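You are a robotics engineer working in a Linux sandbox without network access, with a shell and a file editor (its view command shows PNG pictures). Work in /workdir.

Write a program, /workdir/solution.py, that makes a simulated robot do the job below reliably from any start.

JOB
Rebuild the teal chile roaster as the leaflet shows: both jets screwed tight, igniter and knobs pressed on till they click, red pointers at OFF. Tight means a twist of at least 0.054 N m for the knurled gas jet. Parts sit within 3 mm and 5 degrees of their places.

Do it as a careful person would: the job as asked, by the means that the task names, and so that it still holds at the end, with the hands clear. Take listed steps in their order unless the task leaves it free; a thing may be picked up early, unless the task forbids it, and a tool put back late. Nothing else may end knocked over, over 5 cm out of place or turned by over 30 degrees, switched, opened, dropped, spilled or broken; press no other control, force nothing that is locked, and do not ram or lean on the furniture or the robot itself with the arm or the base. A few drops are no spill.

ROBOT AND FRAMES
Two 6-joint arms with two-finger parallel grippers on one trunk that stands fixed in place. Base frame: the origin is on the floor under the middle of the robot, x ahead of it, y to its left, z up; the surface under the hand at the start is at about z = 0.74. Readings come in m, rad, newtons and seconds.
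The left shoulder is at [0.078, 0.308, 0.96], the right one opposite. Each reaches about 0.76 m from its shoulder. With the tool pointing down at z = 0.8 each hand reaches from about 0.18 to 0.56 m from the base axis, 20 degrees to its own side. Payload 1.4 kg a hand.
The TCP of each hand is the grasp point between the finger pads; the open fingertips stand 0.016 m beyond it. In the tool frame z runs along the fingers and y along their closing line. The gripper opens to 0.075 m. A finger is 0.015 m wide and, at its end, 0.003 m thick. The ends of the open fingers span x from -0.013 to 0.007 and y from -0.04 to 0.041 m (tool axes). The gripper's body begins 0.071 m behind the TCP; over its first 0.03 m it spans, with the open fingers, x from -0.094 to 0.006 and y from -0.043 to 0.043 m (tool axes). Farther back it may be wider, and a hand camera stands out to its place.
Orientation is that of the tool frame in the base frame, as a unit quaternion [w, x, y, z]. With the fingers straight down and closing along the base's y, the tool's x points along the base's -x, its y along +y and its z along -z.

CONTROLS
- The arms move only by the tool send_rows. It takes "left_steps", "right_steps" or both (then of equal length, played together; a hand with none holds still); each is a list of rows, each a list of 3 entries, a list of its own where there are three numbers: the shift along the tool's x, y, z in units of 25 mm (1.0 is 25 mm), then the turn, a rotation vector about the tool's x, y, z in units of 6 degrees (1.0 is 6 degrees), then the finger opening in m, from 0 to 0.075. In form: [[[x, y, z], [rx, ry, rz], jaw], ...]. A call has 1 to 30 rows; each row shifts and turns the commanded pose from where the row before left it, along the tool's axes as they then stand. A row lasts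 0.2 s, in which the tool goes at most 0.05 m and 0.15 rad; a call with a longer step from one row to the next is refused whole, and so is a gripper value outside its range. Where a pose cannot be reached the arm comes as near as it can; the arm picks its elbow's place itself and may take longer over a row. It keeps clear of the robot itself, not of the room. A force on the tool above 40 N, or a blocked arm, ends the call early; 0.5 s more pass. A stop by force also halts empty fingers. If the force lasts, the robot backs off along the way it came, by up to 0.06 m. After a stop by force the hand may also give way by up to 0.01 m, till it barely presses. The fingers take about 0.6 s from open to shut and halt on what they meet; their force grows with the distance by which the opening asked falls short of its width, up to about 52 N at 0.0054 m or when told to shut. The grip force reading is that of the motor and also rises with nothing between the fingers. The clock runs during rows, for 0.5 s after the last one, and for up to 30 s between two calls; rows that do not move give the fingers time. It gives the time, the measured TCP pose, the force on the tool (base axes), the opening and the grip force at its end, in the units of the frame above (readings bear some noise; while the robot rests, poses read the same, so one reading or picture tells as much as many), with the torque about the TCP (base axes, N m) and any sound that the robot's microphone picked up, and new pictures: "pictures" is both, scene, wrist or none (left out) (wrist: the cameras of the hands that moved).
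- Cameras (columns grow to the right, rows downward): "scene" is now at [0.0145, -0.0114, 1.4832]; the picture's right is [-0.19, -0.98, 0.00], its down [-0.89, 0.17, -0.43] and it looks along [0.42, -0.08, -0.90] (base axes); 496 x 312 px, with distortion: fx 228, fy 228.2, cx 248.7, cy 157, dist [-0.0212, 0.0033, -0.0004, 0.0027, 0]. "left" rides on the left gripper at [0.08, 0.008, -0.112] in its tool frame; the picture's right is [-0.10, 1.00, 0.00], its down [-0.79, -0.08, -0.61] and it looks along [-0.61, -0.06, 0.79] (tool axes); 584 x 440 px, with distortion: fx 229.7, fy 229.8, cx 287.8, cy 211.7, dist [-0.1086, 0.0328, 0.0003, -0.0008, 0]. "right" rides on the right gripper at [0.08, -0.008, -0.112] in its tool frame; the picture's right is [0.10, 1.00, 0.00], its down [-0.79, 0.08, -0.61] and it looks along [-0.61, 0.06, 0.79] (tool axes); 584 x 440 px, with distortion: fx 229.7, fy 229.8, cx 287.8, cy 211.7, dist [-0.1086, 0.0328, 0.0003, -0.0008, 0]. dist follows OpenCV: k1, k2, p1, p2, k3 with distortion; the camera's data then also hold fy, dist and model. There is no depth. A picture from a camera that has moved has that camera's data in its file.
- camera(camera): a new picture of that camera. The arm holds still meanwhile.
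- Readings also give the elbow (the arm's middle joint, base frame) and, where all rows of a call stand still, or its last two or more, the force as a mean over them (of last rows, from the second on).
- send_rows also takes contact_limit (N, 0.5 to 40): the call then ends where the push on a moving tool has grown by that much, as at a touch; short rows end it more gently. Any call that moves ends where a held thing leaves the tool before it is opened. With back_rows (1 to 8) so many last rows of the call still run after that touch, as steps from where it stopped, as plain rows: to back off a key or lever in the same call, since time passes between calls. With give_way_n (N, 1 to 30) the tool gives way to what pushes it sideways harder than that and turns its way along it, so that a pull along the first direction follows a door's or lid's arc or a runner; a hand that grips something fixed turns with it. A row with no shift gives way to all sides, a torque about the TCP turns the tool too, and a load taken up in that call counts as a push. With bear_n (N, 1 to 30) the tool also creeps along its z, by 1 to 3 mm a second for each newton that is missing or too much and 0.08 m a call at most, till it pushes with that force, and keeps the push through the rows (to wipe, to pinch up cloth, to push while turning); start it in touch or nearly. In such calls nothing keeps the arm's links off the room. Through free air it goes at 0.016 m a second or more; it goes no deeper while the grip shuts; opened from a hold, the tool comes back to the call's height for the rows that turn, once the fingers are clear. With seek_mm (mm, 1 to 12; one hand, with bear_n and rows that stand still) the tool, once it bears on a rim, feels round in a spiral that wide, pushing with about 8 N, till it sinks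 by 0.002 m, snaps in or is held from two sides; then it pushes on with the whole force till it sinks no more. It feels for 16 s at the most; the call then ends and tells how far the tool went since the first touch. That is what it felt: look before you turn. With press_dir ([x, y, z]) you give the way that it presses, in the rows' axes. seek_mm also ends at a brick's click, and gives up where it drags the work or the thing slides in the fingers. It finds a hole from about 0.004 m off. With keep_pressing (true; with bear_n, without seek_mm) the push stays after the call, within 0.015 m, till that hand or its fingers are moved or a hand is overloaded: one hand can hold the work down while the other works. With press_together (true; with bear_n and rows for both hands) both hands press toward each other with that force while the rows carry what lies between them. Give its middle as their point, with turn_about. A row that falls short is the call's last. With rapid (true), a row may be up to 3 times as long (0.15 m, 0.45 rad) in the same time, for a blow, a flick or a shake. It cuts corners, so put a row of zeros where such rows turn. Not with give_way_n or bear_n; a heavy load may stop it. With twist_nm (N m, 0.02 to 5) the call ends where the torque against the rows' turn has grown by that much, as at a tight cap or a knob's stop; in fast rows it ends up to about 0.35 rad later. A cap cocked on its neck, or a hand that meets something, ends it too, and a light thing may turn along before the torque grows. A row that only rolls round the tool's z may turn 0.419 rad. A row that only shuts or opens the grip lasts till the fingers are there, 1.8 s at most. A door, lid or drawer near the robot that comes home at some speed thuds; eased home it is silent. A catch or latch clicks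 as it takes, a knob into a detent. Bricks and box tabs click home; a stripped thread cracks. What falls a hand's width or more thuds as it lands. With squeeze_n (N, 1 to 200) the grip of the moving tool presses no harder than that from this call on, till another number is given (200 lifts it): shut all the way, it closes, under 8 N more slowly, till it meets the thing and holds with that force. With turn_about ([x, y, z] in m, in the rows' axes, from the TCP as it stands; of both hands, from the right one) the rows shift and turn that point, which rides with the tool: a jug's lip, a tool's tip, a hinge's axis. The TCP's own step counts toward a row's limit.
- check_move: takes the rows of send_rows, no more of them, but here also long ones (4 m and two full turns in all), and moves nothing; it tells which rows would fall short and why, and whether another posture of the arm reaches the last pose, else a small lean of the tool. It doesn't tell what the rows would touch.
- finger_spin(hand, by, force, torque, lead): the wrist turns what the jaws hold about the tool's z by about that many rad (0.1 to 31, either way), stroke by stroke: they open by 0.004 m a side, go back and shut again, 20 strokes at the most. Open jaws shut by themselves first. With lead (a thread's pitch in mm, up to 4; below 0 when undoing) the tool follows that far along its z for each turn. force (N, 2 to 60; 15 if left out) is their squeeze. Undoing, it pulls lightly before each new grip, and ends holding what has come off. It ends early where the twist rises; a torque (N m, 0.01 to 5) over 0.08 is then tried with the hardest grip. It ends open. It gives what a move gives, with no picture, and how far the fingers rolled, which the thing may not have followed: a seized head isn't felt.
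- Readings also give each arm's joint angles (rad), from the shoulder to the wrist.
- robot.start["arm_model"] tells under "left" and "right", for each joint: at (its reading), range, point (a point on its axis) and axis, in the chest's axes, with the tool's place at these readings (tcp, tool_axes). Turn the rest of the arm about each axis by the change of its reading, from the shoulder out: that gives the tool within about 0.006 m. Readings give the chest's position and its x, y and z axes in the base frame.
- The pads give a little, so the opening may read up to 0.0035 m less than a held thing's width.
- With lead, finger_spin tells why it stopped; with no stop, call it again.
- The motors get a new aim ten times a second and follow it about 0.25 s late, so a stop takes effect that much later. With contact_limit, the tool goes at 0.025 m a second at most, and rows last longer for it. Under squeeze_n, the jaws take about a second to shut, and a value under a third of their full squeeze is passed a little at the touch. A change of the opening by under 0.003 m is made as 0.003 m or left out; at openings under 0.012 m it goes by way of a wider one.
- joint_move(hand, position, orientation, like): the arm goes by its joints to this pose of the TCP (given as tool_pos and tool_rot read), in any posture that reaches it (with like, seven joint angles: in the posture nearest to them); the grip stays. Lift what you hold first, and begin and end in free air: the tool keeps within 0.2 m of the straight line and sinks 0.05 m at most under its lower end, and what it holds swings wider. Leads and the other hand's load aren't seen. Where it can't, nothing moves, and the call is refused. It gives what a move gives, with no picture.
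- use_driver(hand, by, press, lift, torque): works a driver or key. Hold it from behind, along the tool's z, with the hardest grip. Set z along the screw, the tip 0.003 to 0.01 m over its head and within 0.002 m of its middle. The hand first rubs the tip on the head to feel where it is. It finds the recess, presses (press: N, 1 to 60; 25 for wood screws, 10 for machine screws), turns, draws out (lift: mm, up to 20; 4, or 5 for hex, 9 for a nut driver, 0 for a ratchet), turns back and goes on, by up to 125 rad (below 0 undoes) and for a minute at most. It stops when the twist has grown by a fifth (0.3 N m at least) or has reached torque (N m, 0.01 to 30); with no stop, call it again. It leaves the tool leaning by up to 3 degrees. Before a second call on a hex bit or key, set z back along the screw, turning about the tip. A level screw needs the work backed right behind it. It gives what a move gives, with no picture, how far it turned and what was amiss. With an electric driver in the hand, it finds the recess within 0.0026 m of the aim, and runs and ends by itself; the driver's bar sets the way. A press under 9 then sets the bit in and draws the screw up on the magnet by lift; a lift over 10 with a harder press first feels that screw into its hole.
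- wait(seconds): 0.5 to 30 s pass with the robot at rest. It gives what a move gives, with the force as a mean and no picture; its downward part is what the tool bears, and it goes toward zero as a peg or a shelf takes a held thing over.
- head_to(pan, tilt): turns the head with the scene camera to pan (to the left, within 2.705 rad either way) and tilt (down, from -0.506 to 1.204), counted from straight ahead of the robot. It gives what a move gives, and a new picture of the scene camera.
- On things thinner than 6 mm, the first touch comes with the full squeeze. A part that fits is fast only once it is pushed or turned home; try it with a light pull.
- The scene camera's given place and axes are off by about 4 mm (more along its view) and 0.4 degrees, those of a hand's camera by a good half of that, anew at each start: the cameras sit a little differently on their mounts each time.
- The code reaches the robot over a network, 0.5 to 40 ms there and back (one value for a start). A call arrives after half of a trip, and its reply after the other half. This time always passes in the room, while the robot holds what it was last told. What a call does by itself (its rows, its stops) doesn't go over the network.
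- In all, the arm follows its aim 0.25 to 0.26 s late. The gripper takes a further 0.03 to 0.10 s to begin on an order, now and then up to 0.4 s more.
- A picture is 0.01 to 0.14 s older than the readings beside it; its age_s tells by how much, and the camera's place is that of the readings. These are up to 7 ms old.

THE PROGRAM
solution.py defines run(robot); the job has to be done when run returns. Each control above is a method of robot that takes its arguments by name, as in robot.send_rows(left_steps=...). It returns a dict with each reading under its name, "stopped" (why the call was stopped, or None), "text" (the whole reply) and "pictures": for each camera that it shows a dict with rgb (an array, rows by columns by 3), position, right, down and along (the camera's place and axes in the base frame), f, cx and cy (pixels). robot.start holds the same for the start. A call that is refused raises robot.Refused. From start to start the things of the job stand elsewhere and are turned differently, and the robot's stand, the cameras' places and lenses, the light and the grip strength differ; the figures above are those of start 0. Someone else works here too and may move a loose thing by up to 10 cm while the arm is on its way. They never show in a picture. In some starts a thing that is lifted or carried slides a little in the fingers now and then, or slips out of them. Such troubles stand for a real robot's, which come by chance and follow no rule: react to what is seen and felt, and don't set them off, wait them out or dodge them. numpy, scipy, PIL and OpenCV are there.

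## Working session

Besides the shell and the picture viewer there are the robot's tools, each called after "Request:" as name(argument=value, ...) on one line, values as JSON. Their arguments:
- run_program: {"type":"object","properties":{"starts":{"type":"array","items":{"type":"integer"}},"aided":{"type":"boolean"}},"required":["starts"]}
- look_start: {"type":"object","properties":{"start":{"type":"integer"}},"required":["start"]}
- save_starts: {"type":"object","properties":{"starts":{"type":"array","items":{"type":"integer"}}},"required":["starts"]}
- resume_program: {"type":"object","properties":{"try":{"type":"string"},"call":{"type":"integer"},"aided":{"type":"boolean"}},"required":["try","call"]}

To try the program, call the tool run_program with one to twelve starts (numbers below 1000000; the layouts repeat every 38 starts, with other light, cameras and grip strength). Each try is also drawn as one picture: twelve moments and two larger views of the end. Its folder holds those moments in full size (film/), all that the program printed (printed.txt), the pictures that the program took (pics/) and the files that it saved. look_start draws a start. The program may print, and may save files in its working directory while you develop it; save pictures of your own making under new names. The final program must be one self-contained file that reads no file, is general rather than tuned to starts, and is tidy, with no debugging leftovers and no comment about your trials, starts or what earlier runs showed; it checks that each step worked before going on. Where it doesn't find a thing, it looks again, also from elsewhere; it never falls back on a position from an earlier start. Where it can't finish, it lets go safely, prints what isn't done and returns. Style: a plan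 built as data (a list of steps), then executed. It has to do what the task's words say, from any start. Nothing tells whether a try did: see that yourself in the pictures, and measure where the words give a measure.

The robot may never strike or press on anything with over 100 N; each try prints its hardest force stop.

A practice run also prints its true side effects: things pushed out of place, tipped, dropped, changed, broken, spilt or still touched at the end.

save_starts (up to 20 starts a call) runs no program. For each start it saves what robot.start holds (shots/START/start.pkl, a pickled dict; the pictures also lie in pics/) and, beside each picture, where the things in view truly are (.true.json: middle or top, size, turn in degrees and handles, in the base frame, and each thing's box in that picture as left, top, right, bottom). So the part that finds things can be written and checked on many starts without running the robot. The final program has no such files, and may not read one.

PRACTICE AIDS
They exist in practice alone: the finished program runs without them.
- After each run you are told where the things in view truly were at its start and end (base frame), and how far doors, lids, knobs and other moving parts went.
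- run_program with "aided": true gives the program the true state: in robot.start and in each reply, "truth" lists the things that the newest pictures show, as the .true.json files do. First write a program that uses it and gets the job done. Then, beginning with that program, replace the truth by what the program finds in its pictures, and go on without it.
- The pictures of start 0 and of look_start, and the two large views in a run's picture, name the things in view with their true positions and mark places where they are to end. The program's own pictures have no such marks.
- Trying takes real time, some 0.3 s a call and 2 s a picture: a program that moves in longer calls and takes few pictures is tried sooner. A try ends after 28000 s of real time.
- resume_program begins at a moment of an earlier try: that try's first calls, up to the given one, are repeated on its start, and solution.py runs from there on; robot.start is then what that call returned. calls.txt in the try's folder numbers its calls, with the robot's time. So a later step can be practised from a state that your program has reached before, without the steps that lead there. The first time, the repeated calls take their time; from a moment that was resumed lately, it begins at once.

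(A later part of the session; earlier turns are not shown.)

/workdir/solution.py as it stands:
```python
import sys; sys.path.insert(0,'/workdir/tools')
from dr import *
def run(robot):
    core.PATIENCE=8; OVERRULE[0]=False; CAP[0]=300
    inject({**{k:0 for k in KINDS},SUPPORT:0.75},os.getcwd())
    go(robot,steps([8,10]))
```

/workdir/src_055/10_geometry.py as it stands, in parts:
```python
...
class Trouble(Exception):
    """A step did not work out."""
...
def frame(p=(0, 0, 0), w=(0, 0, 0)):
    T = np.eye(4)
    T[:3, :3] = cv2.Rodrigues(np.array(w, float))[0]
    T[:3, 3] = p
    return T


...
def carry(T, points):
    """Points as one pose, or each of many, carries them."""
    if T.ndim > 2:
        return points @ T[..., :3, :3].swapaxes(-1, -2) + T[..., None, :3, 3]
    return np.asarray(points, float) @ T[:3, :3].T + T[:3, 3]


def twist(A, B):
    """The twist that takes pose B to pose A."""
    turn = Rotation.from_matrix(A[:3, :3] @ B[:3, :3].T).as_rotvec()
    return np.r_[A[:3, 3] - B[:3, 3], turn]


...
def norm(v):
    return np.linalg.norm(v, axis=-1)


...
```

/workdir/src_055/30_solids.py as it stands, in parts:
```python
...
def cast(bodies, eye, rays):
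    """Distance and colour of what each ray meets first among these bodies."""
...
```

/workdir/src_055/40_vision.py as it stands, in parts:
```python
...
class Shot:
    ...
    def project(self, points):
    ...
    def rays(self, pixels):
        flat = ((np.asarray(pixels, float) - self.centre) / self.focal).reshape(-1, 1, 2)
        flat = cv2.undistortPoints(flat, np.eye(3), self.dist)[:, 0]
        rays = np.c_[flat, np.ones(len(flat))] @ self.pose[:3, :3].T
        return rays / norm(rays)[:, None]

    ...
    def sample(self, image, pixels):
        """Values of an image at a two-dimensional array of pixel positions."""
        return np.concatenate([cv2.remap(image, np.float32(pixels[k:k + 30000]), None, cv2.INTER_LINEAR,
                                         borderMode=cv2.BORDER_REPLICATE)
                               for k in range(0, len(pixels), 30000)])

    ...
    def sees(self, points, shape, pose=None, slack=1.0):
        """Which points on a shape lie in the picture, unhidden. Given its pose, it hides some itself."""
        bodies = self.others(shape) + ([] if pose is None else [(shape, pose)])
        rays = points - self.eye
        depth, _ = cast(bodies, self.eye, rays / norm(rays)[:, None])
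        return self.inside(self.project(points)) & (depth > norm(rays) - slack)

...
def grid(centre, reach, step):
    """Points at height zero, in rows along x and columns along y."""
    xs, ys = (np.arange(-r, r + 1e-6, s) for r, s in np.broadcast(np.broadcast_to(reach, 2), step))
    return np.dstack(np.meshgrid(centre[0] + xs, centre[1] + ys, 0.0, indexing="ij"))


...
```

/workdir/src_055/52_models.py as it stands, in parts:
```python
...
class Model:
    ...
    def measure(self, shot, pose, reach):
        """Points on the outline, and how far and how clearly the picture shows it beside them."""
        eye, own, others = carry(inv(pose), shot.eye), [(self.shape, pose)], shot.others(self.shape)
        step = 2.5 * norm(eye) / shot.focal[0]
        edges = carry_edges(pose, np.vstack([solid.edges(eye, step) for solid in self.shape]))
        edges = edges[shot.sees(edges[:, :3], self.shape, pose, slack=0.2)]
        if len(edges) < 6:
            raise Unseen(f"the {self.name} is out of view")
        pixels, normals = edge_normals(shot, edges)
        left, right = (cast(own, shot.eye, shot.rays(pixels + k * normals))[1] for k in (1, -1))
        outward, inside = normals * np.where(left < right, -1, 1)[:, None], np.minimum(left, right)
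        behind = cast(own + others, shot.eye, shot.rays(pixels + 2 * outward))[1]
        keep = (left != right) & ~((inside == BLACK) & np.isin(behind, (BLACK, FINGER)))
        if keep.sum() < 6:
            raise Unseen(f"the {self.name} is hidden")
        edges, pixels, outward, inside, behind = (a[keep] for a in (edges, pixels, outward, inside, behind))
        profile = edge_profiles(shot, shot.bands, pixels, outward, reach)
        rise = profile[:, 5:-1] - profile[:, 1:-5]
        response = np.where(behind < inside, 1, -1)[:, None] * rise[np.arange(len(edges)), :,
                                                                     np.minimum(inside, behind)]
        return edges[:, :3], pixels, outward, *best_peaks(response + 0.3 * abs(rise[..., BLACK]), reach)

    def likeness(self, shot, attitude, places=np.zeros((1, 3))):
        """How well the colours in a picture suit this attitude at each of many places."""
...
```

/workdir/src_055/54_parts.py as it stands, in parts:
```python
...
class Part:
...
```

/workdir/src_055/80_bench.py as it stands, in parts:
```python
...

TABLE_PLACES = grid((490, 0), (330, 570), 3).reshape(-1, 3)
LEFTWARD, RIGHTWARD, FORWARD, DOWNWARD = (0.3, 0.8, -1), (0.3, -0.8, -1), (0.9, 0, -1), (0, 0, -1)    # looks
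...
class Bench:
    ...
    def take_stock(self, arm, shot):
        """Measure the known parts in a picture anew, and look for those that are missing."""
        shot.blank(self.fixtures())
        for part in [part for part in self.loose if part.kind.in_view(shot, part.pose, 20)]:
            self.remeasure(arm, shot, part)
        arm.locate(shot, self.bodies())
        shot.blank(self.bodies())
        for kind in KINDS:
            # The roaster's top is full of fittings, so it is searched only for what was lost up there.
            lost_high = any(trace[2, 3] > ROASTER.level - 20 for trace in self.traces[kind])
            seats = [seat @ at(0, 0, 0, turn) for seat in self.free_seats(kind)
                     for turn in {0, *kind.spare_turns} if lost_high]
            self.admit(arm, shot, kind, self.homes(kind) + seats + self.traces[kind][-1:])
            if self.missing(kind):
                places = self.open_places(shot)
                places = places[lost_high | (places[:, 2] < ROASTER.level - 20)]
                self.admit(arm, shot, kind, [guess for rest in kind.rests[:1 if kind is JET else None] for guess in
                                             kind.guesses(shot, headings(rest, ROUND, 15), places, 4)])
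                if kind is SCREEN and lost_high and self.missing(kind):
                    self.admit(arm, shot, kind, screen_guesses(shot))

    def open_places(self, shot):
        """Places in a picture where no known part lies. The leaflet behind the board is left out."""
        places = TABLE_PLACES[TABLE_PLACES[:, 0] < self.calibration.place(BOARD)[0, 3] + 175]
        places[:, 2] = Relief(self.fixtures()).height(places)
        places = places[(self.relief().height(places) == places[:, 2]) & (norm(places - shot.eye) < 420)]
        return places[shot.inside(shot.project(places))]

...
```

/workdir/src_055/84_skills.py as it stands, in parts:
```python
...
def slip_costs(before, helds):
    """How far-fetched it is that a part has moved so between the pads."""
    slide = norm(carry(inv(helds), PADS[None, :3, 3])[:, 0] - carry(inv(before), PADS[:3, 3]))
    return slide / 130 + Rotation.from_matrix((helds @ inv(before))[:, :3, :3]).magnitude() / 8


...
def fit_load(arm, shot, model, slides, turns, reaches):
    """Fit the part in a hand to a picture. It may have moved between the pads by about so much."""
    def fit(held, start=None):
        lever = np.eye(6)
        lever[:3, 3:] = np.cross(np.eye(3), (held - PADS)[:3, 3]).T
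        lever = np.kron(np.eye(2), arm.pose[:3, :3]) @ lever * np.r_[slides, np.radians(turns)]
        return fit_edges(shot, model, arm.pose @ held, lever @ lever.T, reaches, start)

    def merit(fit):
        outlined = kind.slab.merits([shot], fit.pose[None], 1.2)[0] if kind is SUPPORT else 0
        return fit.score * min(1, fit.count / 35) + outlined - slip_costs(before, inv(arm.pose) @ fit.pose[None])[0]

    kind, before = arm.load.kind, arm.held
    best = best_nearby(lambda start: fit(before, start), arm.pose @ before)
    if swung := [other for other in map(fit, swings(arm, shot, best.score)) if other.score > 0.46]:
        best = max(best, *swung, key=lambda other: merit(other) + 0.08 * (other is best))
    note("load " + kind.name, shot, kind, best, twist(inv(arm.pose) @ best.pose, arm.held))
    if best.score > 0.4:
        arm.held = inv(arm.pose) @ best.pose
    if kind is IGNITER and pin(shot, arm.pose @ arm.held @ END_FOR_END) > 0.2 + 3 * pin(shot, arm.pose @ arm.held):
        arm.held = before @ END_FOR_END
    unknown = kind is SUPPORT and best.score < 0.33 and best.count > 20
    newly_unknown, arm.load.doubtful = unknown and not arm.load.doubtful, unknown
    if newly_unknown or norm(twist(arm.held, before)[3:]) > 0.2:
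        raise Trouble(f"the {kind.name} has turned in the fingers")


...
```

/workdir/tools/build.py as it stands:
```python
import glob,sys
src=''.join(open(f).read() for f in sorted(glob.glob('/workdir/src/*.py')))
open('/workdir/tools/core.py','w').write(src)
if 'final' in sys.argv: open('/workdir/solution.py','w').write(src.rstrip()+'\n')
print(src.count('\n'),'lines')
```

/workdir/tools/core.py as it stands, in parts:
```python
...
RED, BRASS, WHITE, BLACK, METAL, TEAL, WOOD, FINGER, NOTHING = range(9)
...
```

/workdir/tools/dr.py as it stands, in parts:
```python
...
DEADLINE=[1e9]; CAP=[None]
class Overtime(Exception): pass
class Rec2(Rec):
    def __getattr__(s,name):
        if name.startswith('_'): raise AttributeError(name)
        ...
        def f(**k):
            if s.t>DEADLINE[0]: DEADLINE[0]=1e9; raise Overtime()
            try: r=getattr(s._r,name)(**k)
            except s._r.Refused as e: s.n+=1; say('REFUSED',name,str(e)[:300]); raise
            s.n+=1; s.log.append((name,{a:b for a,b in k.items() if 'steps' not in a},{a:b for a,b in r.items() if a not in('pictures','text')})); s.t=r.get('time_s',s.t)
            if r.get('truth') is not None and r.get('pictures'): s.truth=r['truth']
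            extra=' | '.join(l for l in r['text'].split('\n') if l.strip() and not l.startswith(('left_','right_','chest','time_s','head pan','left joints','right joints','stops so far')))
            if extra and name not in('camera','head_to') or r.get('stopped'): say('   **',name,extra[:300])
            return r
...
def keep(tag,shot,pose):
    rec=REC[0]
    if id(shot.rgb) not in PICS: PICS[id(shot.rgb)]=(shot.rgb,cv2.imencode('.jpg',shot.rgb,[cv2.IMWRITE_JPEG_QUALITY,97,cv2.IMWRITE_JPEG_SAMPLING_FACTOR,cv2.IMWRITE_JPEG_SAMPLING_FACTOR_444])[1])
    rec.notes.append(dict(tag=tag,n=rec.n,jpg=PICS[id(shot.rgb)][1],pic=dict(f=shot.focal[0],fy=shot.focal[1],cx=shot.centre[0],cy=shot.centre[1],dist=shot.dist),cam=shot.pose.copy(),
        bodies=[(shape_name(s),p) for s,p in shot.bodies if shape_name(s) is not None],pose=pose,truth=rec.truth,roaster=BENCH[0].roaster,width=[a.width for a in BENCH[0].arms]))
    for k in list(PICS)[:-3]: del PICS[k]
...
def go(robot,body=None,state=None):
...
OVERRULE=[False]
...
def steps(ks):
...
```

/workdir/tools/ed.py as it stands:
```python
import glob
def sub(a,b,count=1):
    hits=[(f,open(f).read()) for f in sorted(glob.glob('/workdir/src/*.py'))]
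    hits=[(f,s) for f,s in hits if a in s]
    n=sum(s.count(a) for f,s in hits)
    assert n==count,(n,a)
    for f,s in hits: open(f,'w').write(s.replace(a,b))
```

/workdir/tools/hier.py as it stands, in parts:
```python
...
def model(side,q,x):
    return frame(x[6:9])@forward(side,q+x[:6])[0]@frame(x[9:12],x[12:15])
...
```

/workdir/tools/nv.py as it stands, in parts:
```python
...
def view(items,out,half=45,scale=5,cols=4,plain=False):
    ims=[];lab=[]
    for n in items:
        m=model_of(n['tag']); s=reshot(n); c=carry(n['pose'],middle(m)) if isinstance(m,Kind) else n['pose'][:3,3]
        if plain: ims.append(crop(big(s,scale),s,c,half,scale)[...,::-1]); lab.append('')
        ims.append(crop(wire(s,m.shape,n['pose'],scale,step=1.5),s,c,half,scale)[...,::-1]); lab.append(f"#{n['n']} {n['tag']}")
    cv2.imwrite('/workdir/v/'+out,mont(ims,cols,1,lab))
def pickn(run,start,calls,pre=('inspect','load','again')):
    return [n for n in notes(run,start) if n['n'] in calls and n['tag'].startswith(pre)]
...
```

View /workdir/v/a.png

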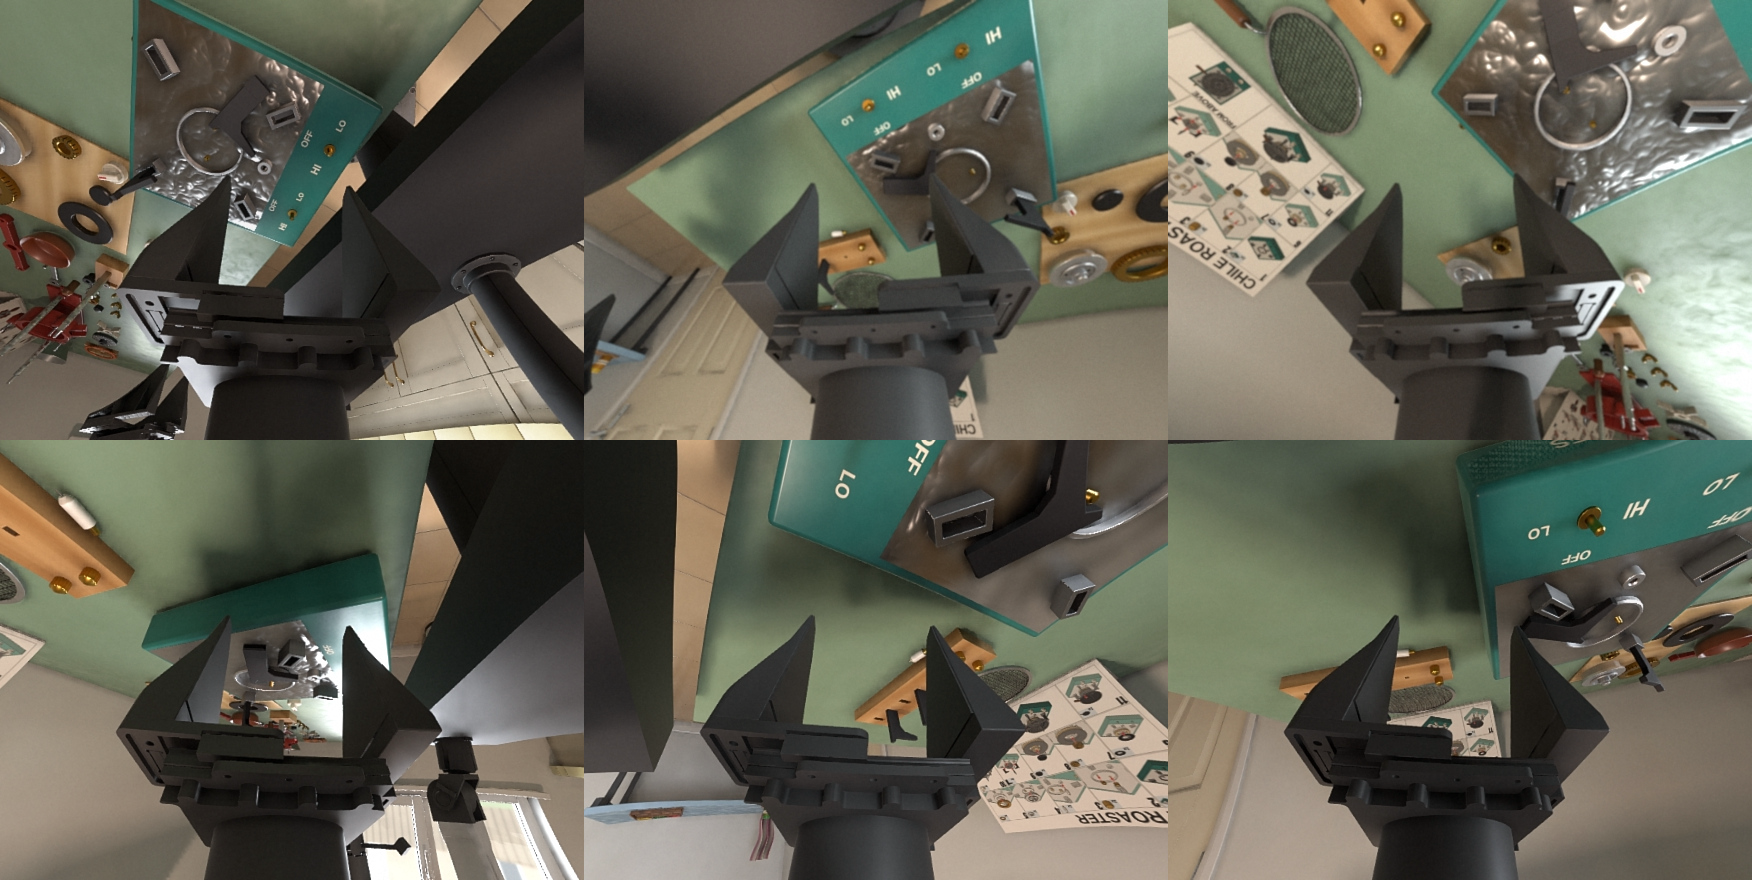

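```bash
cd /workdir; python tools/lg.py 056 112 1 | cut -c1-165 | grep -v "missing gas\|missing small" | sed -n 20,110p
```

```text
#99 again pan support s0.90 n58 | err [ 1.9 -2.5 0.7] tilt 0 dyaw 0.1
#99 again pan support s1.00 n67 | err [ 1.8 -2.4 0.4] tilt 0 dyaw -0.2
#99 again igniter s0.40 n26 | err [ 0.8 -1.7 -0. ] tilt 0
#106 again large flame cover s0.85 n213 | err [-0.9 1.8 -0.6] tilt 0
#106 again burner body s0.85 n121 | err [-1.2 1.9 -0.9] tilt 0 dyaw -0.1
#106 again small flame cover s1.00 n68 | err [-0.8 1.6 -0.6] tilt 0
#106 ===== do_step put in the back left pan support real 250 cpu 13
#106 route 30.00 right (446.8 -327.6 746.0 | yaw -0.0 tilt 0.0) (448.3 -327.6 786.0 | yaw 0.3 tilt 0.0)
#110 again pan support s0.97 n171 | err [-0.8 -2.6 0.4] tilt 0 dyaw 0.3
#117 gripped 7.20 7.60 (-1.2 -0.6 -1.3 | -0.1 0.1 0.1)
#118 station 25.01 False (271.5 70.3 801.0 | yaw -41.9 tilt 0.0)
#126 load pan support s0.57 n47 (22.1 -0.0 26.9 | -0.0 -3.7 -0.0) | err [-23.6 19.7 -21.8] rel [-20.6 20.5 -21.8] true [-56.5 61.9 22.5] tilt 1 dyaw -0.1
#127 poised (0.3 -0.2 20.6 | -0.3 -0.1 -0.2) [0. 0.] w7.2 bend 1.16
#132 lowered (-1.3 -7.3 -10.2 | -1.6 0.3 0.1) -10.20 w7.2 bend 1.22
#135 route 75.24 left (270.3 61.1 790.8 | yaw -42.0 tilt 1.6) (271.6 61.4 837.3 | yaw -154.5 tilt 1.6)
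#139 again pan support s0.42 n122 | err [-21.9 22.4 -8.8] rel [-18.9 22.9 -8.8] true [-39.1 31. -0.5] tilt 0 dyaw -5.6
#139 TROUBLE the pan support is not where it was
#144 missing pan support truly [308. 29. 838.] 138.0 0
#144 again gas knob s0.71 n59 | err [-0.4 2.8 0. ] tilt 0 dyaw 2.3
#148 sight roaster s0.48 n346 (1.6 2.2 -0.2 | 0.1 0.5 0.2) 4.29 | err (-1.7 0.7 0.0 | 0.0 0.0 0.0)
#154 study pan support (317.3 -71.8 755.5 | yaw 58.1 tilt 53.5) 0.71 | err [ -13.6 -102.7 -46.1] rel [ -18.2 -102.3 -46.1] true [-39.1 31. -0.5] tilt 0 dyaw -79.9
#158 missing pan support truly [308. 29. 838.] 138.0 0
#167 study pan support (302.0 49.1 746.7 | yaw 133.4 tilt 6.7) 0.92 | err [-21.9 30.4 -52.6] rel [-19.7 31.2 -52.6] true [-39.1 31. -0.5] tilt 0 dyaw -4.6
#170 missing pan support truly [308. 29. 838.] 138.0 0
#170 again gas knob s0.79 n65 | err [1. 2.5 0.1] tilt 0 dyaw 1.3
#170 again small flame ring s0.79 n56 | err [-0.6 2.6 -0.3] tilt 0
#179 study pan support (429.5 83.1 830.7 | yaw -65.2 tilt 34.4) 0.71 | err [128.4 48. -49.3] rel [132. 40.6 -49.3] true [-39.1 31. -0.5] tilt 0 dyaw -23.2
#182 missing pan support truly [308. 29. 838.] 138.0 0
#191 study pan support (291.3 42.6 799.5 | yaw -41.6 tilt 0.4) 1.45 | err [-2.6 0.8 0. ] rel [-1.4 0.2 0. ] true [-39.1 31. -0.5] tilt 0 dyaw 0.4
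#191 route 0.06 left (291.3 42.6 799.5 | yaw -41.6 tilt 0.4) (292.2 41.6 839.5 | yaw 67.5 tilt 0.4)
#194 again pan support s0.66 n198 | err [-4.2 -1.2 -0.1] rel [-3.2 -1.8 -0.1] true [-39.1 31. -0.5] tilt 0 dyaw 0.4
#200 gripped 7.20 7.60 (0.5 0.8 -0.7 | 0.3 -0.2 -0.1)
#209 load pan support s0.86 n22 (2.4 0.0 -2.3 | 0.0 0.6 0.0) | err [-0.1 2.1 1.2] rel [1.5 1.2 1.2] true [58.4 57.9 30.5] tilt 1 dyaw 0.2
#213 poised (0.5 -1.2 21.2 | -0.2 -0.1 0.0) [0. 0.] w7.2 bend 1.17
#219 lowered (-0.2 0.4 0.4 | 0.2 0.2 0.1) 0.37 w7.2 bend 1.21
#225 inspect pan support s0.70 n88 | err [-1.3 4.1 1.2] rel [0.3 3.3 1.2] true [58.4 56.9 0.5] tilt 0 dyaw 0.4
#228 inspect pan support s0.94 n82 | err [-0.1 1.5 -1.3] rel [ 1.4 0.7 -1.3] true [58.4 56.9 0.5] tilt 0 dyaw 0.4
#228 confirm [ 1.8 -1. -1.8] 0.86 0.37
#228 verdict True True [ 0.1 -1.4 -0.5] 0
#228 ===== do_step put in the front left pan support real 569 cpu 53
#228 route 0.00 right (447.6 -289.1 746.0 | yaw -0.3 tilt 0.0) (449.1 -289.1 786.0 | yaw 0.0 tilt 0.0)
#232 again pan support s0.93 n171 | err [-2.2 -3. 0.5] tilt 0 dyaw 0.6
#237 gripped 7.20 7.60 (0.0 0.5 0.4 | 0.1 -0.1 -0.1)
#240 INJECTED pan support (273.2 68.3 873.4 | yaw 136.8 tilt 0.5) -> [276.9 73.5 869.5]
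#242 TROUBLE the right arm stopped: the held thing left the tool (injected)
#250 load pan support s0.58 n51 (22.6 0.0 30.1 | -0.0 -2.6 0.0) | err [-23.4 19.5 0.1] rel [-20.6 20.4 0.1] true [-56.8 56.9 24.5] tilt 2 dyaw -0.0
#258 load pan support s0.74 n62 (-25.0 -0.0 -1.2 | 0.0 3.4 0.0) | err [-1.9 0. -1.5] rel [-0.4 -0.1 -1.5] true [-39.7 39. 26.5] tilt 2 dyaw 0.1
#262 poised (0.8 -0.1 21.8 | 0.0 -0.2 -0.2) [0. 0.] w7.6 bend 1.11
#268 lowered (0.3 -0.2 -0.6 | -0.1 -0.1 0.0) -0.63 w7.6 bend 1.16
#274 inspect pan support s0.80 n157 | err [-2.8 -0.6 0.4] rel [-1.4 -0.5 0.4] true [-56.7 57.9 0.5] tilt 0 dyaw 1.3
#277 inspect pan support s0.90 n88 | err [-2.5 -0.6 0.7] rel [-1.3 -0.6 0.7] true [-56.7 57.9 0.5] tilt 0 dyaw 0.9
#277 confirm [-0.3 -0.4 0.6] 1.25 0.89
#277 verdict True True [ 1.5 -0.4 -0.5] 0
#277 ===== stand_back real 670 cpu 58
#278 end real 673 cpu 58
```

```bash
cd /workdir; for s in 90 92 97 110 80; do echo "## $s"; grep -h "study\|TROUBLE\|INJECTED\|=====\|missing pan\|tipping\|verdict" runs/056_start$s/log.txt | cut -c1-150 | awk '!/missing/ || !seen[$4 $5 $6 $7 $8 $9]++' | tail -n +4; done
```

```text
## 90
#113 t174 ===== do_step put in the back left pan support real 253 cpu 13
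#125 t202 INJECTED pan support (438.8 -368.7 810.4 | yaw -29.0 tilt 0.9) -> [354.8  12.1 891.1]
#127 t204 TROUBLE the right arm stopped: the held thing left the tool (injected)
#134 t215 missing pan support truly [432. -32. 804.] 147.0 90
#143 t231 study pan support (394.1 -55.7 800.3 | yaw -83.1 tilt 68.2) 1.03 | err [-0.5 -2.6 -6. ] rel [ 3.8 -2.2 -6. ] true [ 77.3 -18.4 -34.5] tilt 9
#156 t260 study pan support (534.9 -256.7 812.5 | yaw -14.3 tilt 53.0) 0.77 | err [97.  27.9 -5.7] tilt 0 dyaw -14.3
#169 t286 study pan support (393.6 -55.4 802.9 | yaw -32.2 tilt 90.0) 1.61 | err [-1.6 -1.1 -1.1] rel [ 2.3 -1.1 -1.1] true [ 77.3 -18.4 -34.5] tilt 9
#244 t439 verdict True True [-0.6 -1.1 -0.5] 0
#244 t439 ===== do_step put in the front left pan support real 617 cpu 43
#255 t460 INJECTED pan support (442.5 -288.7 810.4 | yaw -68.3 tilt 0.8) -> [ 441.5 -283.4  886.3]
#257 t462 TROUBLE the right arm stopped: the held thing left the tool (injected)
#263 t467 missing pan support truly [ 478. -286.  762.] -180.0 71
#272 t482 study pan support (434.9 -288.7 769.3 | yaw 1.3 tilt 73.1) 1.39 | err [-0.7 -2.3  0.1] tilt 71 dyaw 1.3
#363 t670 verdict True True [ 1.5 -1.1 -0.5] 0
#363 t670 ===== stand_back real 922 cpu 56
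## 92
#106 t180 ===== do_step put in the back left pan support real 271 cpu 14
#170 t302 verdict True True [-0.5 -1.5 -0.5] 0
#170 t302 ===== do_step put in the front left pan support real 458 cpu 19
#180 t322 INJECTED pan support (442.5 -279.4 810.2 | yaw -88.7 tilt 1.1) -> [382.4 -50.2 885.5]
#182 t324 TROUBLE the right arm stopped: the held thing left the tool (injected)
#188 t329 missing pan support truly [ 464. -113.  754.] -163.0 58
#197 t347 study pan support (435.8 -129.6 741.2 | yaw 5.4 tilt 12.6) 1.06 | err [-8.6 -6.5 24.1] tilt 58 dyaw -11.6
#211 t378 study pan support (421.0 -126.8 750.0 | yaw 16.2 tilt 59.0) 1.34 | err [-1.7 -1.8 -0.7] tilt 58 dyaw -0.8
#245 t442 verdict True True [ 2.3 -0.7 -0.5] 0
#245 t442 ===== stand_back real 650 cpu 39
## 97
#142 t237 ===== do_step put in the back left pan support real 362 cpu 18
#152 t258 study pan support (445.7 -377.2 746.0 | yaw -0.5 tilt 0.0) 1.42 | err [ 1.  -0.3  0.5] tilt 0 dyaw -0.5
#161 t276 study pan support (447.0 -458.0 746.0 | yaw -1.4 tilt 0.0) 1.67 | err [ 2.2 -1.4  0.5] tilt 0 dyaw -1.4
#170 t294 study pan support (446.5 -337.2 746.0 | yaw -0.8 tilt 0.0) 1.57 | err [ 1.7 -0.5  0.5] tilt 0 dyaw -0.8
#179 t318 INJECTED pan support (444.1 -457.0 811.7 | yaw -20.6 tilt 0.5) -> [ 421.1 -147.8  871.4]
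#181 t320 TROUBLE the right arm stopped: the held thing left the tool (injected)
#187 t326 missing pan support truly [ 464. -417.  784.] -180.0 0
#187 t326 missing pan support truly [ 444. -154.  804.] -14.0 90
#196 t341 study pan support (457.0 -196.6 800.5 | yaw 133.6 tilt 89.7) 1.25 | err [  6.9  -1.3 -13.9] rel [  4.4  -2.8 -13.9] true [ 93.1 -68.4 -34.5]
#273 t498 verdict True True [-1.5 -0.8 -0.5] 0
#273 t498 ===== do_step put in the front left pan support real 698 cpu 47
#283 t516 INJECTED pan support (444.7 -338.4 812.1 | yaw -94.4 tilt 0.9) -> [378.5 -98.9 889.7]
#285 t518 TROUBLE the right arm stopped: the held thing left the tool (injected)
#291 t524 missing pan support truly [ 432. -158.  821.] 140.0 90
#300 t539 study pan support (409.8 -171.7 823.7 | yaw -44.1 tilt 7.9) 0.78 | err [-20.8   1.2 -16.5] rel [-23.2  -2.8 -16.5] true [ 93.1 -68.4 -34.5] 
#314 t575 study pan support (431.2 -114.0 812.8 | yaw -114.0 tilt 74.5) 1.03 | err [-26.4  11.  -20. ] rel [-30.    6.2 -20. ] true [ 93.1 -68.4 -34.5
#326 t604 study pan support (584.9 -239.8 749.8 | yaw -126.0 tilt 89.9) 0.93 | err [ 179.4 -101.1  -42.8] rel [186.4 -83.9 -42.8] true [ 93.1 -68.4 -3
#340 t636 study pan support (437.1 -114.4 803.7 | yaw -132.4 tilt 88.1) 0.98 | err [-33.   10.4 -18.2] rel [-36.9   4.4 -18.2] true [ 93.1 -68.4 -34.5
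#353 t660 study pan support (323.3 -22.8 758.0 | yaw 129.1 tilt 16.0) 0.61 | err [-107.8   27.   -47.4] rel [-112.8   13.4  -47.4] true [56.7 57.5  0.
#356 t667 TROUBLE the pan support lies where no hand can take it
#371 t696 study pan support (401.6 -172.3 786.9 | yaw -59.9 tilt 83.0) 0.88 | err [ -2.8  -1.5 -15.9] rel [ -5.3  -4.5 -15.9] true [ 93.1 -68.4 -34.5]
#383 t720 study pan support (457.2 -195.3 802.6 | yaw 149.5 tilt 86.5) 1.22 | err [ 5.8  0.5 -8.6] rel [ 3.3 -1.5 -8.6] true [ 93.1 -68.4 -34.5] tilt 
#383 t720 TROUBLE the pan support lies where no hand can take it
#397 t746 study pan support (458.7 -197.2 799.4 | yaw 123.9 tilt 87.3) 1.20 | err [  9.4  -2.  -16.1] rel [  7.1  -3.7 -16.1] true [ 93.1 -68.4 -34.5]
#397 t746 TROUBLE the pan support lies where no hand can take it
#411 t772 study pan support (458.6 -196.2 799.8 | yaw 112.1 tilt 87.7) 1.24 | err [ 13.4  -2.6 -20.9] rel [ 11.3  -3.7 -20.9] true [ 93.1 -68.4 -34.5]
#420 t799 TROUBLE GIVEN UP Overtime()
#423 t803 ===== stand_back real 1052 cpu 114
#424 t808 ===== stand_back real 1056 cpu 114
## 110
#90 t148 ===== do_step put in the back left pan support real 204 cpu 13
#101 t175 INJECTED pan support (488.6 -338.8 808.5 | yaw 2.6 tilt 14.3) -> [393.  -82.7 877.7]
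#103 t176 TROUBLE the right arm stopped: the held thing left the tool (injected)
#109 t183 missing pan support truly [ 667. -199.  748.] -125.0 93
#119 t201 study pan support (442.8 6.8 816.7 | yaw -71.6 tilt 26.2) 0.46 | err [-234.3  182.2   34.2] tilt 93 dyaw 53.4
#132 t228 study pan support (405.4 -22.4 810.5 | yaw -63.9 tilt 76.6) 0.49 | err [-244.3  148.1   35.2] tilt 93 dyaw 61.1
#144 t254 study pan support (688.7 -238.4 747.9 | yaw 59.0 tilt 88.3) 1.47 | err [ 0.3 -2.1 -2.1] tilt 93 dyaw 4.0
#156 t283 TROUBLE the right arm stopped: stopped in row 4 (right hand): the held thing left the tool; the commanded pose is now the measured one
#162 t292 missing pan support truly [ 671. -205.  749.] -115.0 90
#171 t308 study pan support (700.3 -240.9 743.6 | yaw 66.0 tilt 90.0) 1.47 | err [ 1.9 -2.7 -5.4] tilt 90 dyaw 1.0
#189 t349 TROUBLE the pan support has turned in the fingers
#240 t450 TROUBLE GIVEN UP Overtime()
#242 t453 ===== stand_back real 598 cpu 54
#243 t458 ===== do_step put in the front left pan support real 602 cpu 55
#279 t523 verdict True True [ 1.5 -1.  -0.5] 0
#279 t523 ===== stand_back real 663 cpu 58
## 80
#109 t175 ===== do_step put in the back left pan support real 260 cpu 17
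#119 t196 study pan support (443.5 -288.9 746.1 | yaw 3.1 tilt 0.3) 1.50 | err [-1.2 -2.6  0.5] tilt 0 dyaw 3.1
#128 t214 study pan support (444.1 -405.8 746.0 | yaw -0.9 tilt 0.0) 1.48 | err [-0.6 -1.1  0.5] tilt 0 dyaw -0.9
#137 t232 study pan support (442.0 -364.7 746.0 | yaw 0.3 tilt 0.0) 1.45 | err [-2.7  0.4  0.5] tilt 0 dyaw 0.3
#148 t257 INJECTED pan support (441.1 -286.1 811.8 | yaw -22.9 tilt 0.9) -> [319.8  26.6 885.6]
#150 t259 TROUBLE the right arm stopped: the held thing left the tool (injected)
#157 t270 missing pan support truly [357. -27. 812.] -166.0 81
#157 t270 missing pan support truly [ 464. -325.  784.] -180.0 0
#166 t286 study pan support (450.1 1.2 756.8 | yaw -14.6 tilt 73.7) 0.57 | err [ 83.4  61.8 -30.1] rel [ 85.3  67.9 -30.1] true [  7.3 -13.  -26.5] ti
#178 t307 study pan support (323.6 3.8 804.8 | yaw 20.2 tilt 82.6) 1.36 | err [-5.1 -0.9 -0.5] rel [ 0.5 -0.6 -0.5] true [  7.3 -13.  -26.5] tilt 81 d
#187 t333 tipping 4.16 (260.0 -280.0 762.6 | yaw -144.3 tilt 9.0)
#199 t357 missing pan support truly [ 244. -276.  744.] 6.0 90
#208 t374 study pan support (442.6 -326.1 746.0 | yaw 0.0 tilt 0.0) 1.52 | err [-2.1 -1.1  0.5] tilt 0 dyaw 0.0
#219 t390 study pan support (263.1 -316.2 743.6 | yaw -174.5 tilt 90.0) 1.72 | err [-3.8 -3.7 -0.4] tilt 90 dyaw -0.5
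#256 t476 TROUBLE GIVEN UP Overtime()
#264 t491 ===== stand_back real 678 cpu 68
#284 t528 ===== do_step put in the front left pan support real 709 cpu 69
#294 t544 study pan support (265.1 -320.0 743.6 | yaw -173.9 tilt 90.0) 1.41 | err [-3.2 -3.8 -0.4] tilt 90 dyaw 1.1
#307 t563 TROUBLE the right arm stopped: stopped in row 28 (right hand): the force on the tool passed its limit at 40 N (the readings are from after t
#321 t577 study pan support (263.1 -321.2 743.6 | yaw -175.2 tilt 90.0) 1.73 | err [-4.3 -4.4 -0.4] tilt 90 dyaw -0.2
#416 t776 verdict True True [ 0.5 -1.6 -0.5] 0
#416 t776 ===== stand_back real 1045 cpu 85
```

```bash
cd /workdir/tools; cat t_sw4.py; cat nv.py; cat > /tmp/v1.py <<'E'
from nv import *
view(pickn(56,'start112',[126,250,258],('load',)),'a.png',110,2.5,3)
E
PYTHONPATH=$PYTHONPATH:/workdir/tools python /tmp/v1.py
```

```text
from nv import *
res=pickle.load(open('sx0.pkl','rb'))+pickle.load(open('sx1.pkl','rb')); items=[]
for r in sorted(res,key=lambda r:(r['run'],r['n']['n'])):
    F=r['fit']; d=twist(F.pose,r['n']['pose'])
    dz=(carry(F.pose,middle(SUPPORT))-carry(r['n']['pose'],middle(SUPPORT)))[2]
    if norm(d[:3])>3 or abs(r['z'])>6:
        print(len(items),r['run'],r['n']['n'],'z%.0f>%.0f'%(r['z'],r['z']+dz),'old %.2f new %.2f/%d'%(r['sc'],F.score,F.count),'%.0fmm %.0fdeg'%(norm(d[:3]),np.degrees(norm(d[3:]))))
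        items.append(dict(r['n'],pose=F.pose))
view(items[-40:],'a.png',60,2,cols=8)
"""nv.py run start out n1,n2.. [tagprefix] [half] : crops of fits"""
import sys; sys.path.insert(0,'/workdir/tools')
from dr import *
def model_of(tag): return next((m for m in (*KINDS,*LANDMARKS) if tag.endswith(m.name)),None)
def view(items,out,half=45,scale=5,cols=4,plain=False):
    ims=[];lab=[]
    for n in items:
        m=model_of(n['tag']); s=reshot(n); c=carry(n['pose'],middle(m)) if isinstance(m,Kind) else n['pose'][:3,3]
        if plain: ims.append(crop(big(s,scale),s,c,half,scale)[...,::-1]); lab.append('')
        ims.append(crop(wire(s,m.shape,n['pose'],scale,step=1.5),s,c,half,scale)[...,::-1]); lab.append(f"#{n['n']} {n['tag']}")
    cv2.imwrite('/workdir/v/'+out,mont(ims,cols,1,lab))
def pickn(run,start,calls,pre=('inspect','load','again')):
    return [n for n in notes(run,start) if n['n'] in calls and n['tag'].startswith(pre)]
if __name__=='__main__':
    a=sys.argv; half=int(a[5]) if len(a)>5 else 45
    view(pickn(int(a[1]),'start'+a[2],list(map(int,a[3].split(','))),tuple(a[4].split(',')) if len(a)>4 else ('inspect','load','again')),'a.png',half,max(1,round(200/half)),plain=len(a)>6)
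```

View /workdir/v/a.png

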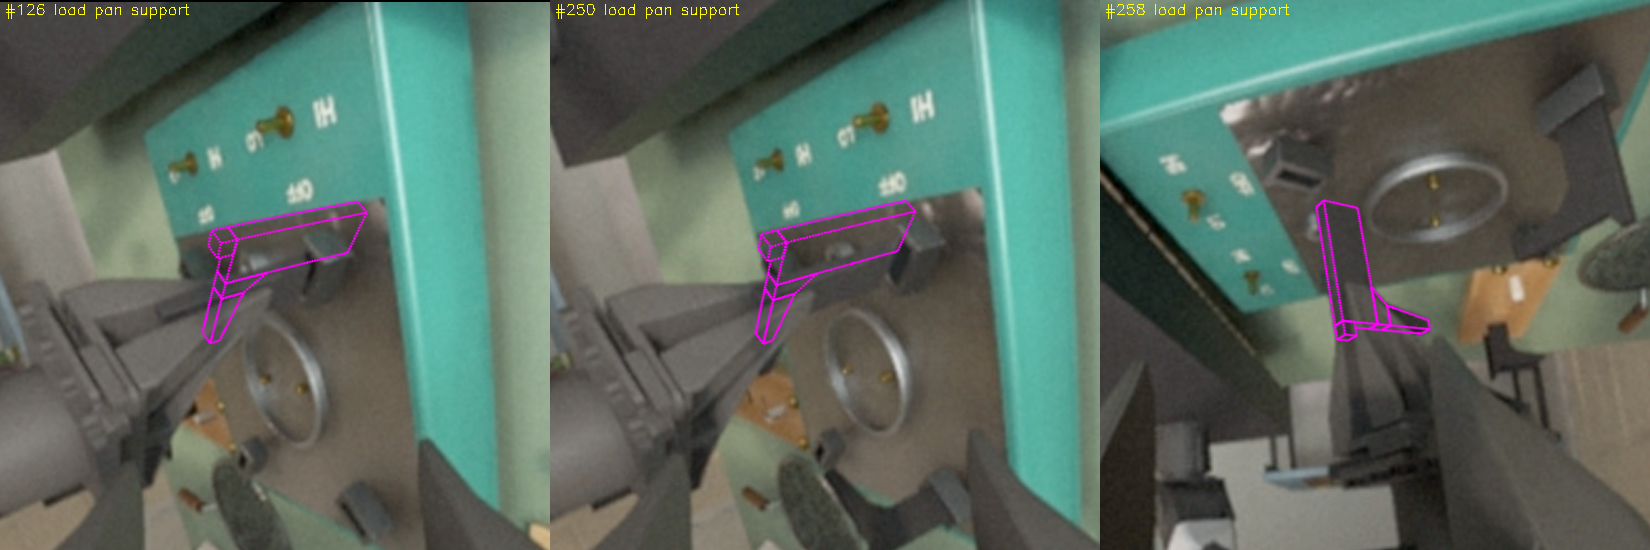

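```bash
cd /workdir/tools; cat t_sw3.py; cat ../src/50_roaster.py; grep -n "def cast" -A22 ../src/30_solids.py
```

```text
import sys; sys.path.insert(0,'/workdir/tools')
from nv import *
import core,re
class A: pass
res=[]; last=[None]
core.note=lambda tag,shot,kind,best,*a: last.__setitem__(0,best)
for r in eval(sys.argv[1]):
  for f in sorted(glob.glob(f'/workdir/runs/{r:03d}_start*/notes.pkl'))[int(sys.argv[2])::2]:
    txt=open(f.replace('notes.pkl','log.txt')).read()
    for n in pickle.load(open(f,'rb')):
        if n['tag']!='load pan support': continue
        m=re.search(r'#%d t\d+ load pan support .*? s(\d\.\d+) n(\d+) (\(.*?\))(.*)'%n['n'],txt)
        sc=float(m[1]); e=re.search(r'err \[(.*?)\]',m[4]); z=float(e[1].split()[2]) if e else np.nan
        if sc>0.85 and n['n']%4: continue
        s=reshot(n); hands=[p for nm,p in n['bodies'] if isinstance(nm,int)]
        if len(hands)<2: continue
        a=A(); a.pose=hands[1]
        sup=[p for nm,p in n['bodies'] if nm=='pan support']; before=min(sup,key=lambda p:norm((p-a.pose)[:3,3]))
        a.held=inv(a.pose)@before; t=time.time(); a.load=Part(SUPPORT,before); s.bodies+=slot_veils(s.eye,n['roaster'])
        try: fit_load(a,s,SUPPORT,(3, 0.1, 3), (0.1, 3, 0.1), (6, 4, 3, 2, 2))
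        except Unseen: continue
        except Trouble: pass
        res.append(dict(run=f.split('/')[-2],n=n,z=z,sc=sc,before=before,fit=last[0],t=time.time()-t))
pickle.dump(res,open('sx%s.pkl'%sys.argv[2],'wb')); print(len(res),np.mean([r['t'] for r in res]))
# ------------------------------------------------------------- the roaster
# Its frame: origin in the middle of the burner on the top face, x toward the
# back, y to the left of someone who stands at the knobs.

STUDS = [(0.0, 22.3), (0.0, -22.3)]
SOCKET = (-75.1, 0.0)
STEMS = [(-139.8, 56.0), (-139.8, -56.0)]
SLOT_ANGLES = (45, 135, 225, 315)


class Roaster:
    name, level, swell = "roaster", 800.0, 0.001
    body = [box(TEAL, (-175, 110), (-125, 125), (-54, -1)),
            box(METAL, (-99, 104), (-118, 118), (-2, -0.7))]
    fittings = ([Tube(METAL, 45, 0, 6.6, 40.2), Tube(METAL, 9.4, 0, 8.7, pose=at(*SOCKET, 0))]
                + [Tube(BRASS, 5.5, 110, 130, pose=at(0, -70, -29) @ ALONG_X)]
                + [Tube(BRASS, 3, 0, 9, pose=at(*p, 0)) for p in STUDS]
                + [Tube(BRASS, 3, 0, 17, pose=at(*p, 0)) for p in STEMS]
                + [box(METAL, (86, 117), (-7.5, 7.5), (0, 16.3), at(0, 0, 0, a))
                   for a in SLOT_ANGLES])
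    shape = body + fittings

    def __init__(self):
        """Rows of point, tangent, band, order (1 a step, 2 a line) and sign."""
        def oblong(x0, x1, half, z, step):
            return outline(np.array([(x0, -half, z), (x1, -half, z),
                                     (x1, half, z), (x0, half, z)]), step)

        plain, dark, paint = (BLACK, 1, 0), (BLACK, 1, 1), (BLACK, 2, -1)
        marks = [(oblong(-99.2, 104.3, 118.1, -0.7, 6), (TEAL, 1, -1)),
                 (circle((0, 0, 6.6), 45.1, 6), plain), (circle((0, 0, 6.6), 40.2, 5), plain),
                 (circle((*SOCKET, 8.7), 2.8, 2), dark), (circle((*SOCKET, 8.7), 9.4, 4), plain)]
        marks += [(carry_edges(at(0, 0, 0, a), oblong(89.6, 113.7, 3.75, 16.3, 3)), dark)
                  for a in SLOT_ANGLES]
        strokes = [(-2.1, 37.6, 7.1, 37.6), (-2.1, 31, 7.1, 31), (-2.1, 26, 7.1, 26),
                   (2.5, 35.8, 2.5, 32.8), (-0.6, -25.5, 5.2, -25.5), (-0.6, -26.5, -0.6, -30.5),
                   (27.9, 0.6, 34.3, 0.6), (34.3, -0.4, 34.3, -3.9),
                   (27.9, -6.4, 34.3, -6.4), (34.3, -7.4, 34.3, -10.9)]
        lettering = np.vstack([segment((a, b, 0), (c, d, 0), 2.5) for a, b, c, d in strokes]
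                              + [circle((2.3, -35, 0), 2.9, 3), circle((31.1, 7.1, 0), 3.2, 3)])
        for stem in STEMS:
            marks += [(circle((*stem, 0.3), 6.9, 3), (BRASS, 1, 1)),
                      (carry_edges(at(*stem, 0), lettering), paint)]
        self.edges = np.vstack([np.c_[rows, np.tile(kind, (len(rows), 1))] for rows, kind in marks])

    def measure(self, shot, pose, reach):
        edges = carry_edges(pose, self.edges)
        edges = edges[shot.sees(edges[:, :3], self.shape, pose, slack=3)]
        if len(edges) < 10:
            raise Unseen("the roaster is out of view")
        pixels, normals = edge_normals(shot, edges)
        band, order, sign = edges[:, 6].astype(int), edges[:, 7:8], edges[:, 8:9]
        profile = edge_profiles(shot, shot.bands, pixels, normals, reach)
        profile = profile[np.arange(len(edges)), :, band]
        response = np.where(order == 1, profile[:, 5:-1] - profile[:, 1:-5],
                            profile[:, 3:-3] - (profile[:, 6:] + profile[:, :-6]) / 2)
        response = np.where(sign == 0, abs(response), response * sign)
        return edges[:, :3], pixels, normals, *best_peaks(response, reach)

    def candidates(self, shot, guess, reach, step, turns, count):
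        """The poses around a guess at which the teal in the picture fits best."""
        offsets, poses, scores = grid((0, 0), reach, step).reshape(-1, 3), [], []
        for turn in turns:
            pose = guess @ at(0, 0, 0, turn)
            points = carry(pose, grid((-32, 0), (216, 180), 12).reshape(-1, 3))
            points = points[shot.sees(points, self.shape, pose, slack=40)]
            if len(points) == 0:
                raise Unseen("the roaster is out of view")
            rays = (points - shot.eye) / norm(points - shot.eye)[:, None]
            depth, colour = cast([(self.body, pose)], shot.eye, rays)
            points[colour != NOTHING] = (shot.eye + rays * depth[:, None])[colour != NOTHING]
            teal, _ = shot.likeness_at(TEAL, points + offsets[:, None])
            scores.append(teal @ np.where(colour == TEAL, 1.0, -0.7) / max(1, (colour == TEAL).sum()))
            poses += [frame(offset) @ pose for offset in offsets]
        scores, poses = np.concatenate(scores), np.array(poses)
        return poses[best_apart(poses[:, :3, 3], scores, 2 * step, count)]


ROASTER = Roaster()


def slot_veils(eye, roaster):
    """Bodies close to an eye that hide the slots' dark mouths, since these look like a support's foot."""
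    corners = list(itertools.product((88, 115), (-5.5, 5.5), (16, 17)))
    return [([Hull(FINGER, eye + (carry(roaster @ at(0, 0, 0, angle), corners) - eye) / 4)], np.eye(4))
            for angle in SLOT_ANGLES]


134:def cast(bodies, eye, rays):
135-    """Distance and colour of what each ray meets first among these bodies."""
136-    depth, colour = np.full(len(rays), np.inf), np.full(len(rays), NOTHING)
137-    for shape, pose in bodies:
138-        origin, local = carry(inv(pose), eye), rays @ pose[:3, :3]
139-        for solid in shape:
140-            t = solid.entry(origin, local)
141-            colour[t < depth] = solid.colour
142-            depth = np.minimum(depth, t)
143-    return depth, colour
144-
145-
146-def paint(image, outlines, value, corner, step=1.0):
147-    """Fill a footprint in an image whose rows run along x and columns along y."""
148-    cells = [((points[:, :2] - corner) / step * 16)[:, ::-1].round().astype(np.int32)
149-             for points in outlines]
150-    return cv2.fillPoly(image, cells, value, shift=4)
151-
152-
153-TABLE = 740.0
154-
155-
156-class Relief:
```

```bash
cd /workdir/tools; cat > /tmp/e1.py <<'E'
from ed import sub
sub("""        keep = (left != right) & ~((inside == BLACK) & np.isin(behind, (BLACK, FINGER)))
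""","""        keep = (left != right) & ~((inside == BLACK) & np.isin(behind, (BLACK, FINGER)))
        # Where the roaster's steel meets its teal, there is a dark edge even without the model.
        if (rim := (inside == BLACK) & (behind == TEAL)).any():
            keep[rim] &= cast(others, shot.eye, shot.rays((pixels - 3 * outward)[rim]))[1] != METAL
""")
sub("""TABLE_PLACES = grid((490, 0), (330, 570), 3)""","""TABLE_PLACES = grid((505, 0), (315, 570), 3)""")
sub("""        places = self.open_places(shot)
        patches = cv2.blur(shot.likeness[kind.slab.colour] * shot.unhidden, (7, 7))
        places = places[shot.sample(patches, shot.project(places + (0, 0, 12))[:, None])[:, 0] > 0.6]
        for pose in self.cleared:
            places = places[norm(places - pose[:3, 3]) > 60]
        if len(places):
            self.loose.append(Part(kind, frame(places[norm(places - near).argmin()]) @ kind.rests[0], doubtful=True))
""","""        places = self.open_places(shot) + (0, 0, 12)
        patches = cv2.blur(shot.likeness[kind.slab.colour] * shot.unhidden, (7, 7))
        places = places[(shot.sample(patches, shot.project(places)[:, None])[:, 0] > 0.6)
                        & shot.sees(places, kind.shape)]
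        for pose in self.cleared:
            places = places[norm(places - carry(pose, kind.surface.mean(0))) > 55]
        if len(places):
            pose = frame(places[norm((places - near)[:, :2]).argmin()] - carry(kind.rests[0], kind.surface.mean(0)))
            self.loose.append(Part(kind, pose @ kind.rests[0], doubtful=True))
""")
sub("""    if newly_unknown or norm(twist(arm.held, before)[3:]) > 0.2:
        raise Trouble(f"the {kind.name} has turned in the fingers")""","""    if newly_unknown or norm(twist(arm.held, before)[3:]) > 0.2 or slip_costs(before, arm.held[None])[0] > 0.12:
        raise Trouble(f"the {kind.name} has moved in the fingers")""")
E
PYTHONPATH=$PYTHONPATH:/workdir/tools python /tmp/e1.py; cd ..; python tools/build.py; cd tools; (python t_sw3.py "[52,56]" 0 & python t_sw3.py "[52,56]" 1; wait); python t_sw4.py
```

```text
2645 lines
33 0.4400198315129136
34 0.6144360514248118
0 052_start10 683 z0>-3 old 0.85 new 0.78/23 3mm 0deg
1 052_start24 914 z-9>4 old 0.36 new 0.20/28 19mm 44deg
2 052_start35 701 z7>-3 old 0.72 new 0.79/24 8mm 5deg
3 052_start8 946 z8>-1 old 0.62 new 0.86/58 9mm 1deg
4 056_start112 126 z-22>4 old 0.57 new 0.52/20 36mm 4deg
5 056_start112 250 z0>28 old 0.58 new 0.32/29 37mm 2deg
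```

```bash
cd /workdir; python - <<'E'
s=open('tools/dr.py').read()
s=s.replace("class Overtime(Exception): pass","class Overtime(Exception): pass\nclass Stop(Exception): pass\nREAL=[1e9]")
s=s.replace("            if s.t>DEADLINE[0]:","            if time.time()-T0>REAL[0]: raise Stop()\n            if s.t>DEADLINE[0]:")
open('tools/dr.py','w').write(s)
E
cat > tools/h_full.py <<'E'
import sys; sys.path.insert(0,'/workdir/tools')
from dr import *
def run(robot):
    OVERRULE[0]=False; CAP[0]=560; REAL[0]=66*60
    go(robot,steps(range(15)))
E
cp tools/h_full.py solution.py; cp -r src src_057; python -c "
import sys; sys.path.insert(0,'/workdir'); import solution; print('ok')"
```

```text
ok
```

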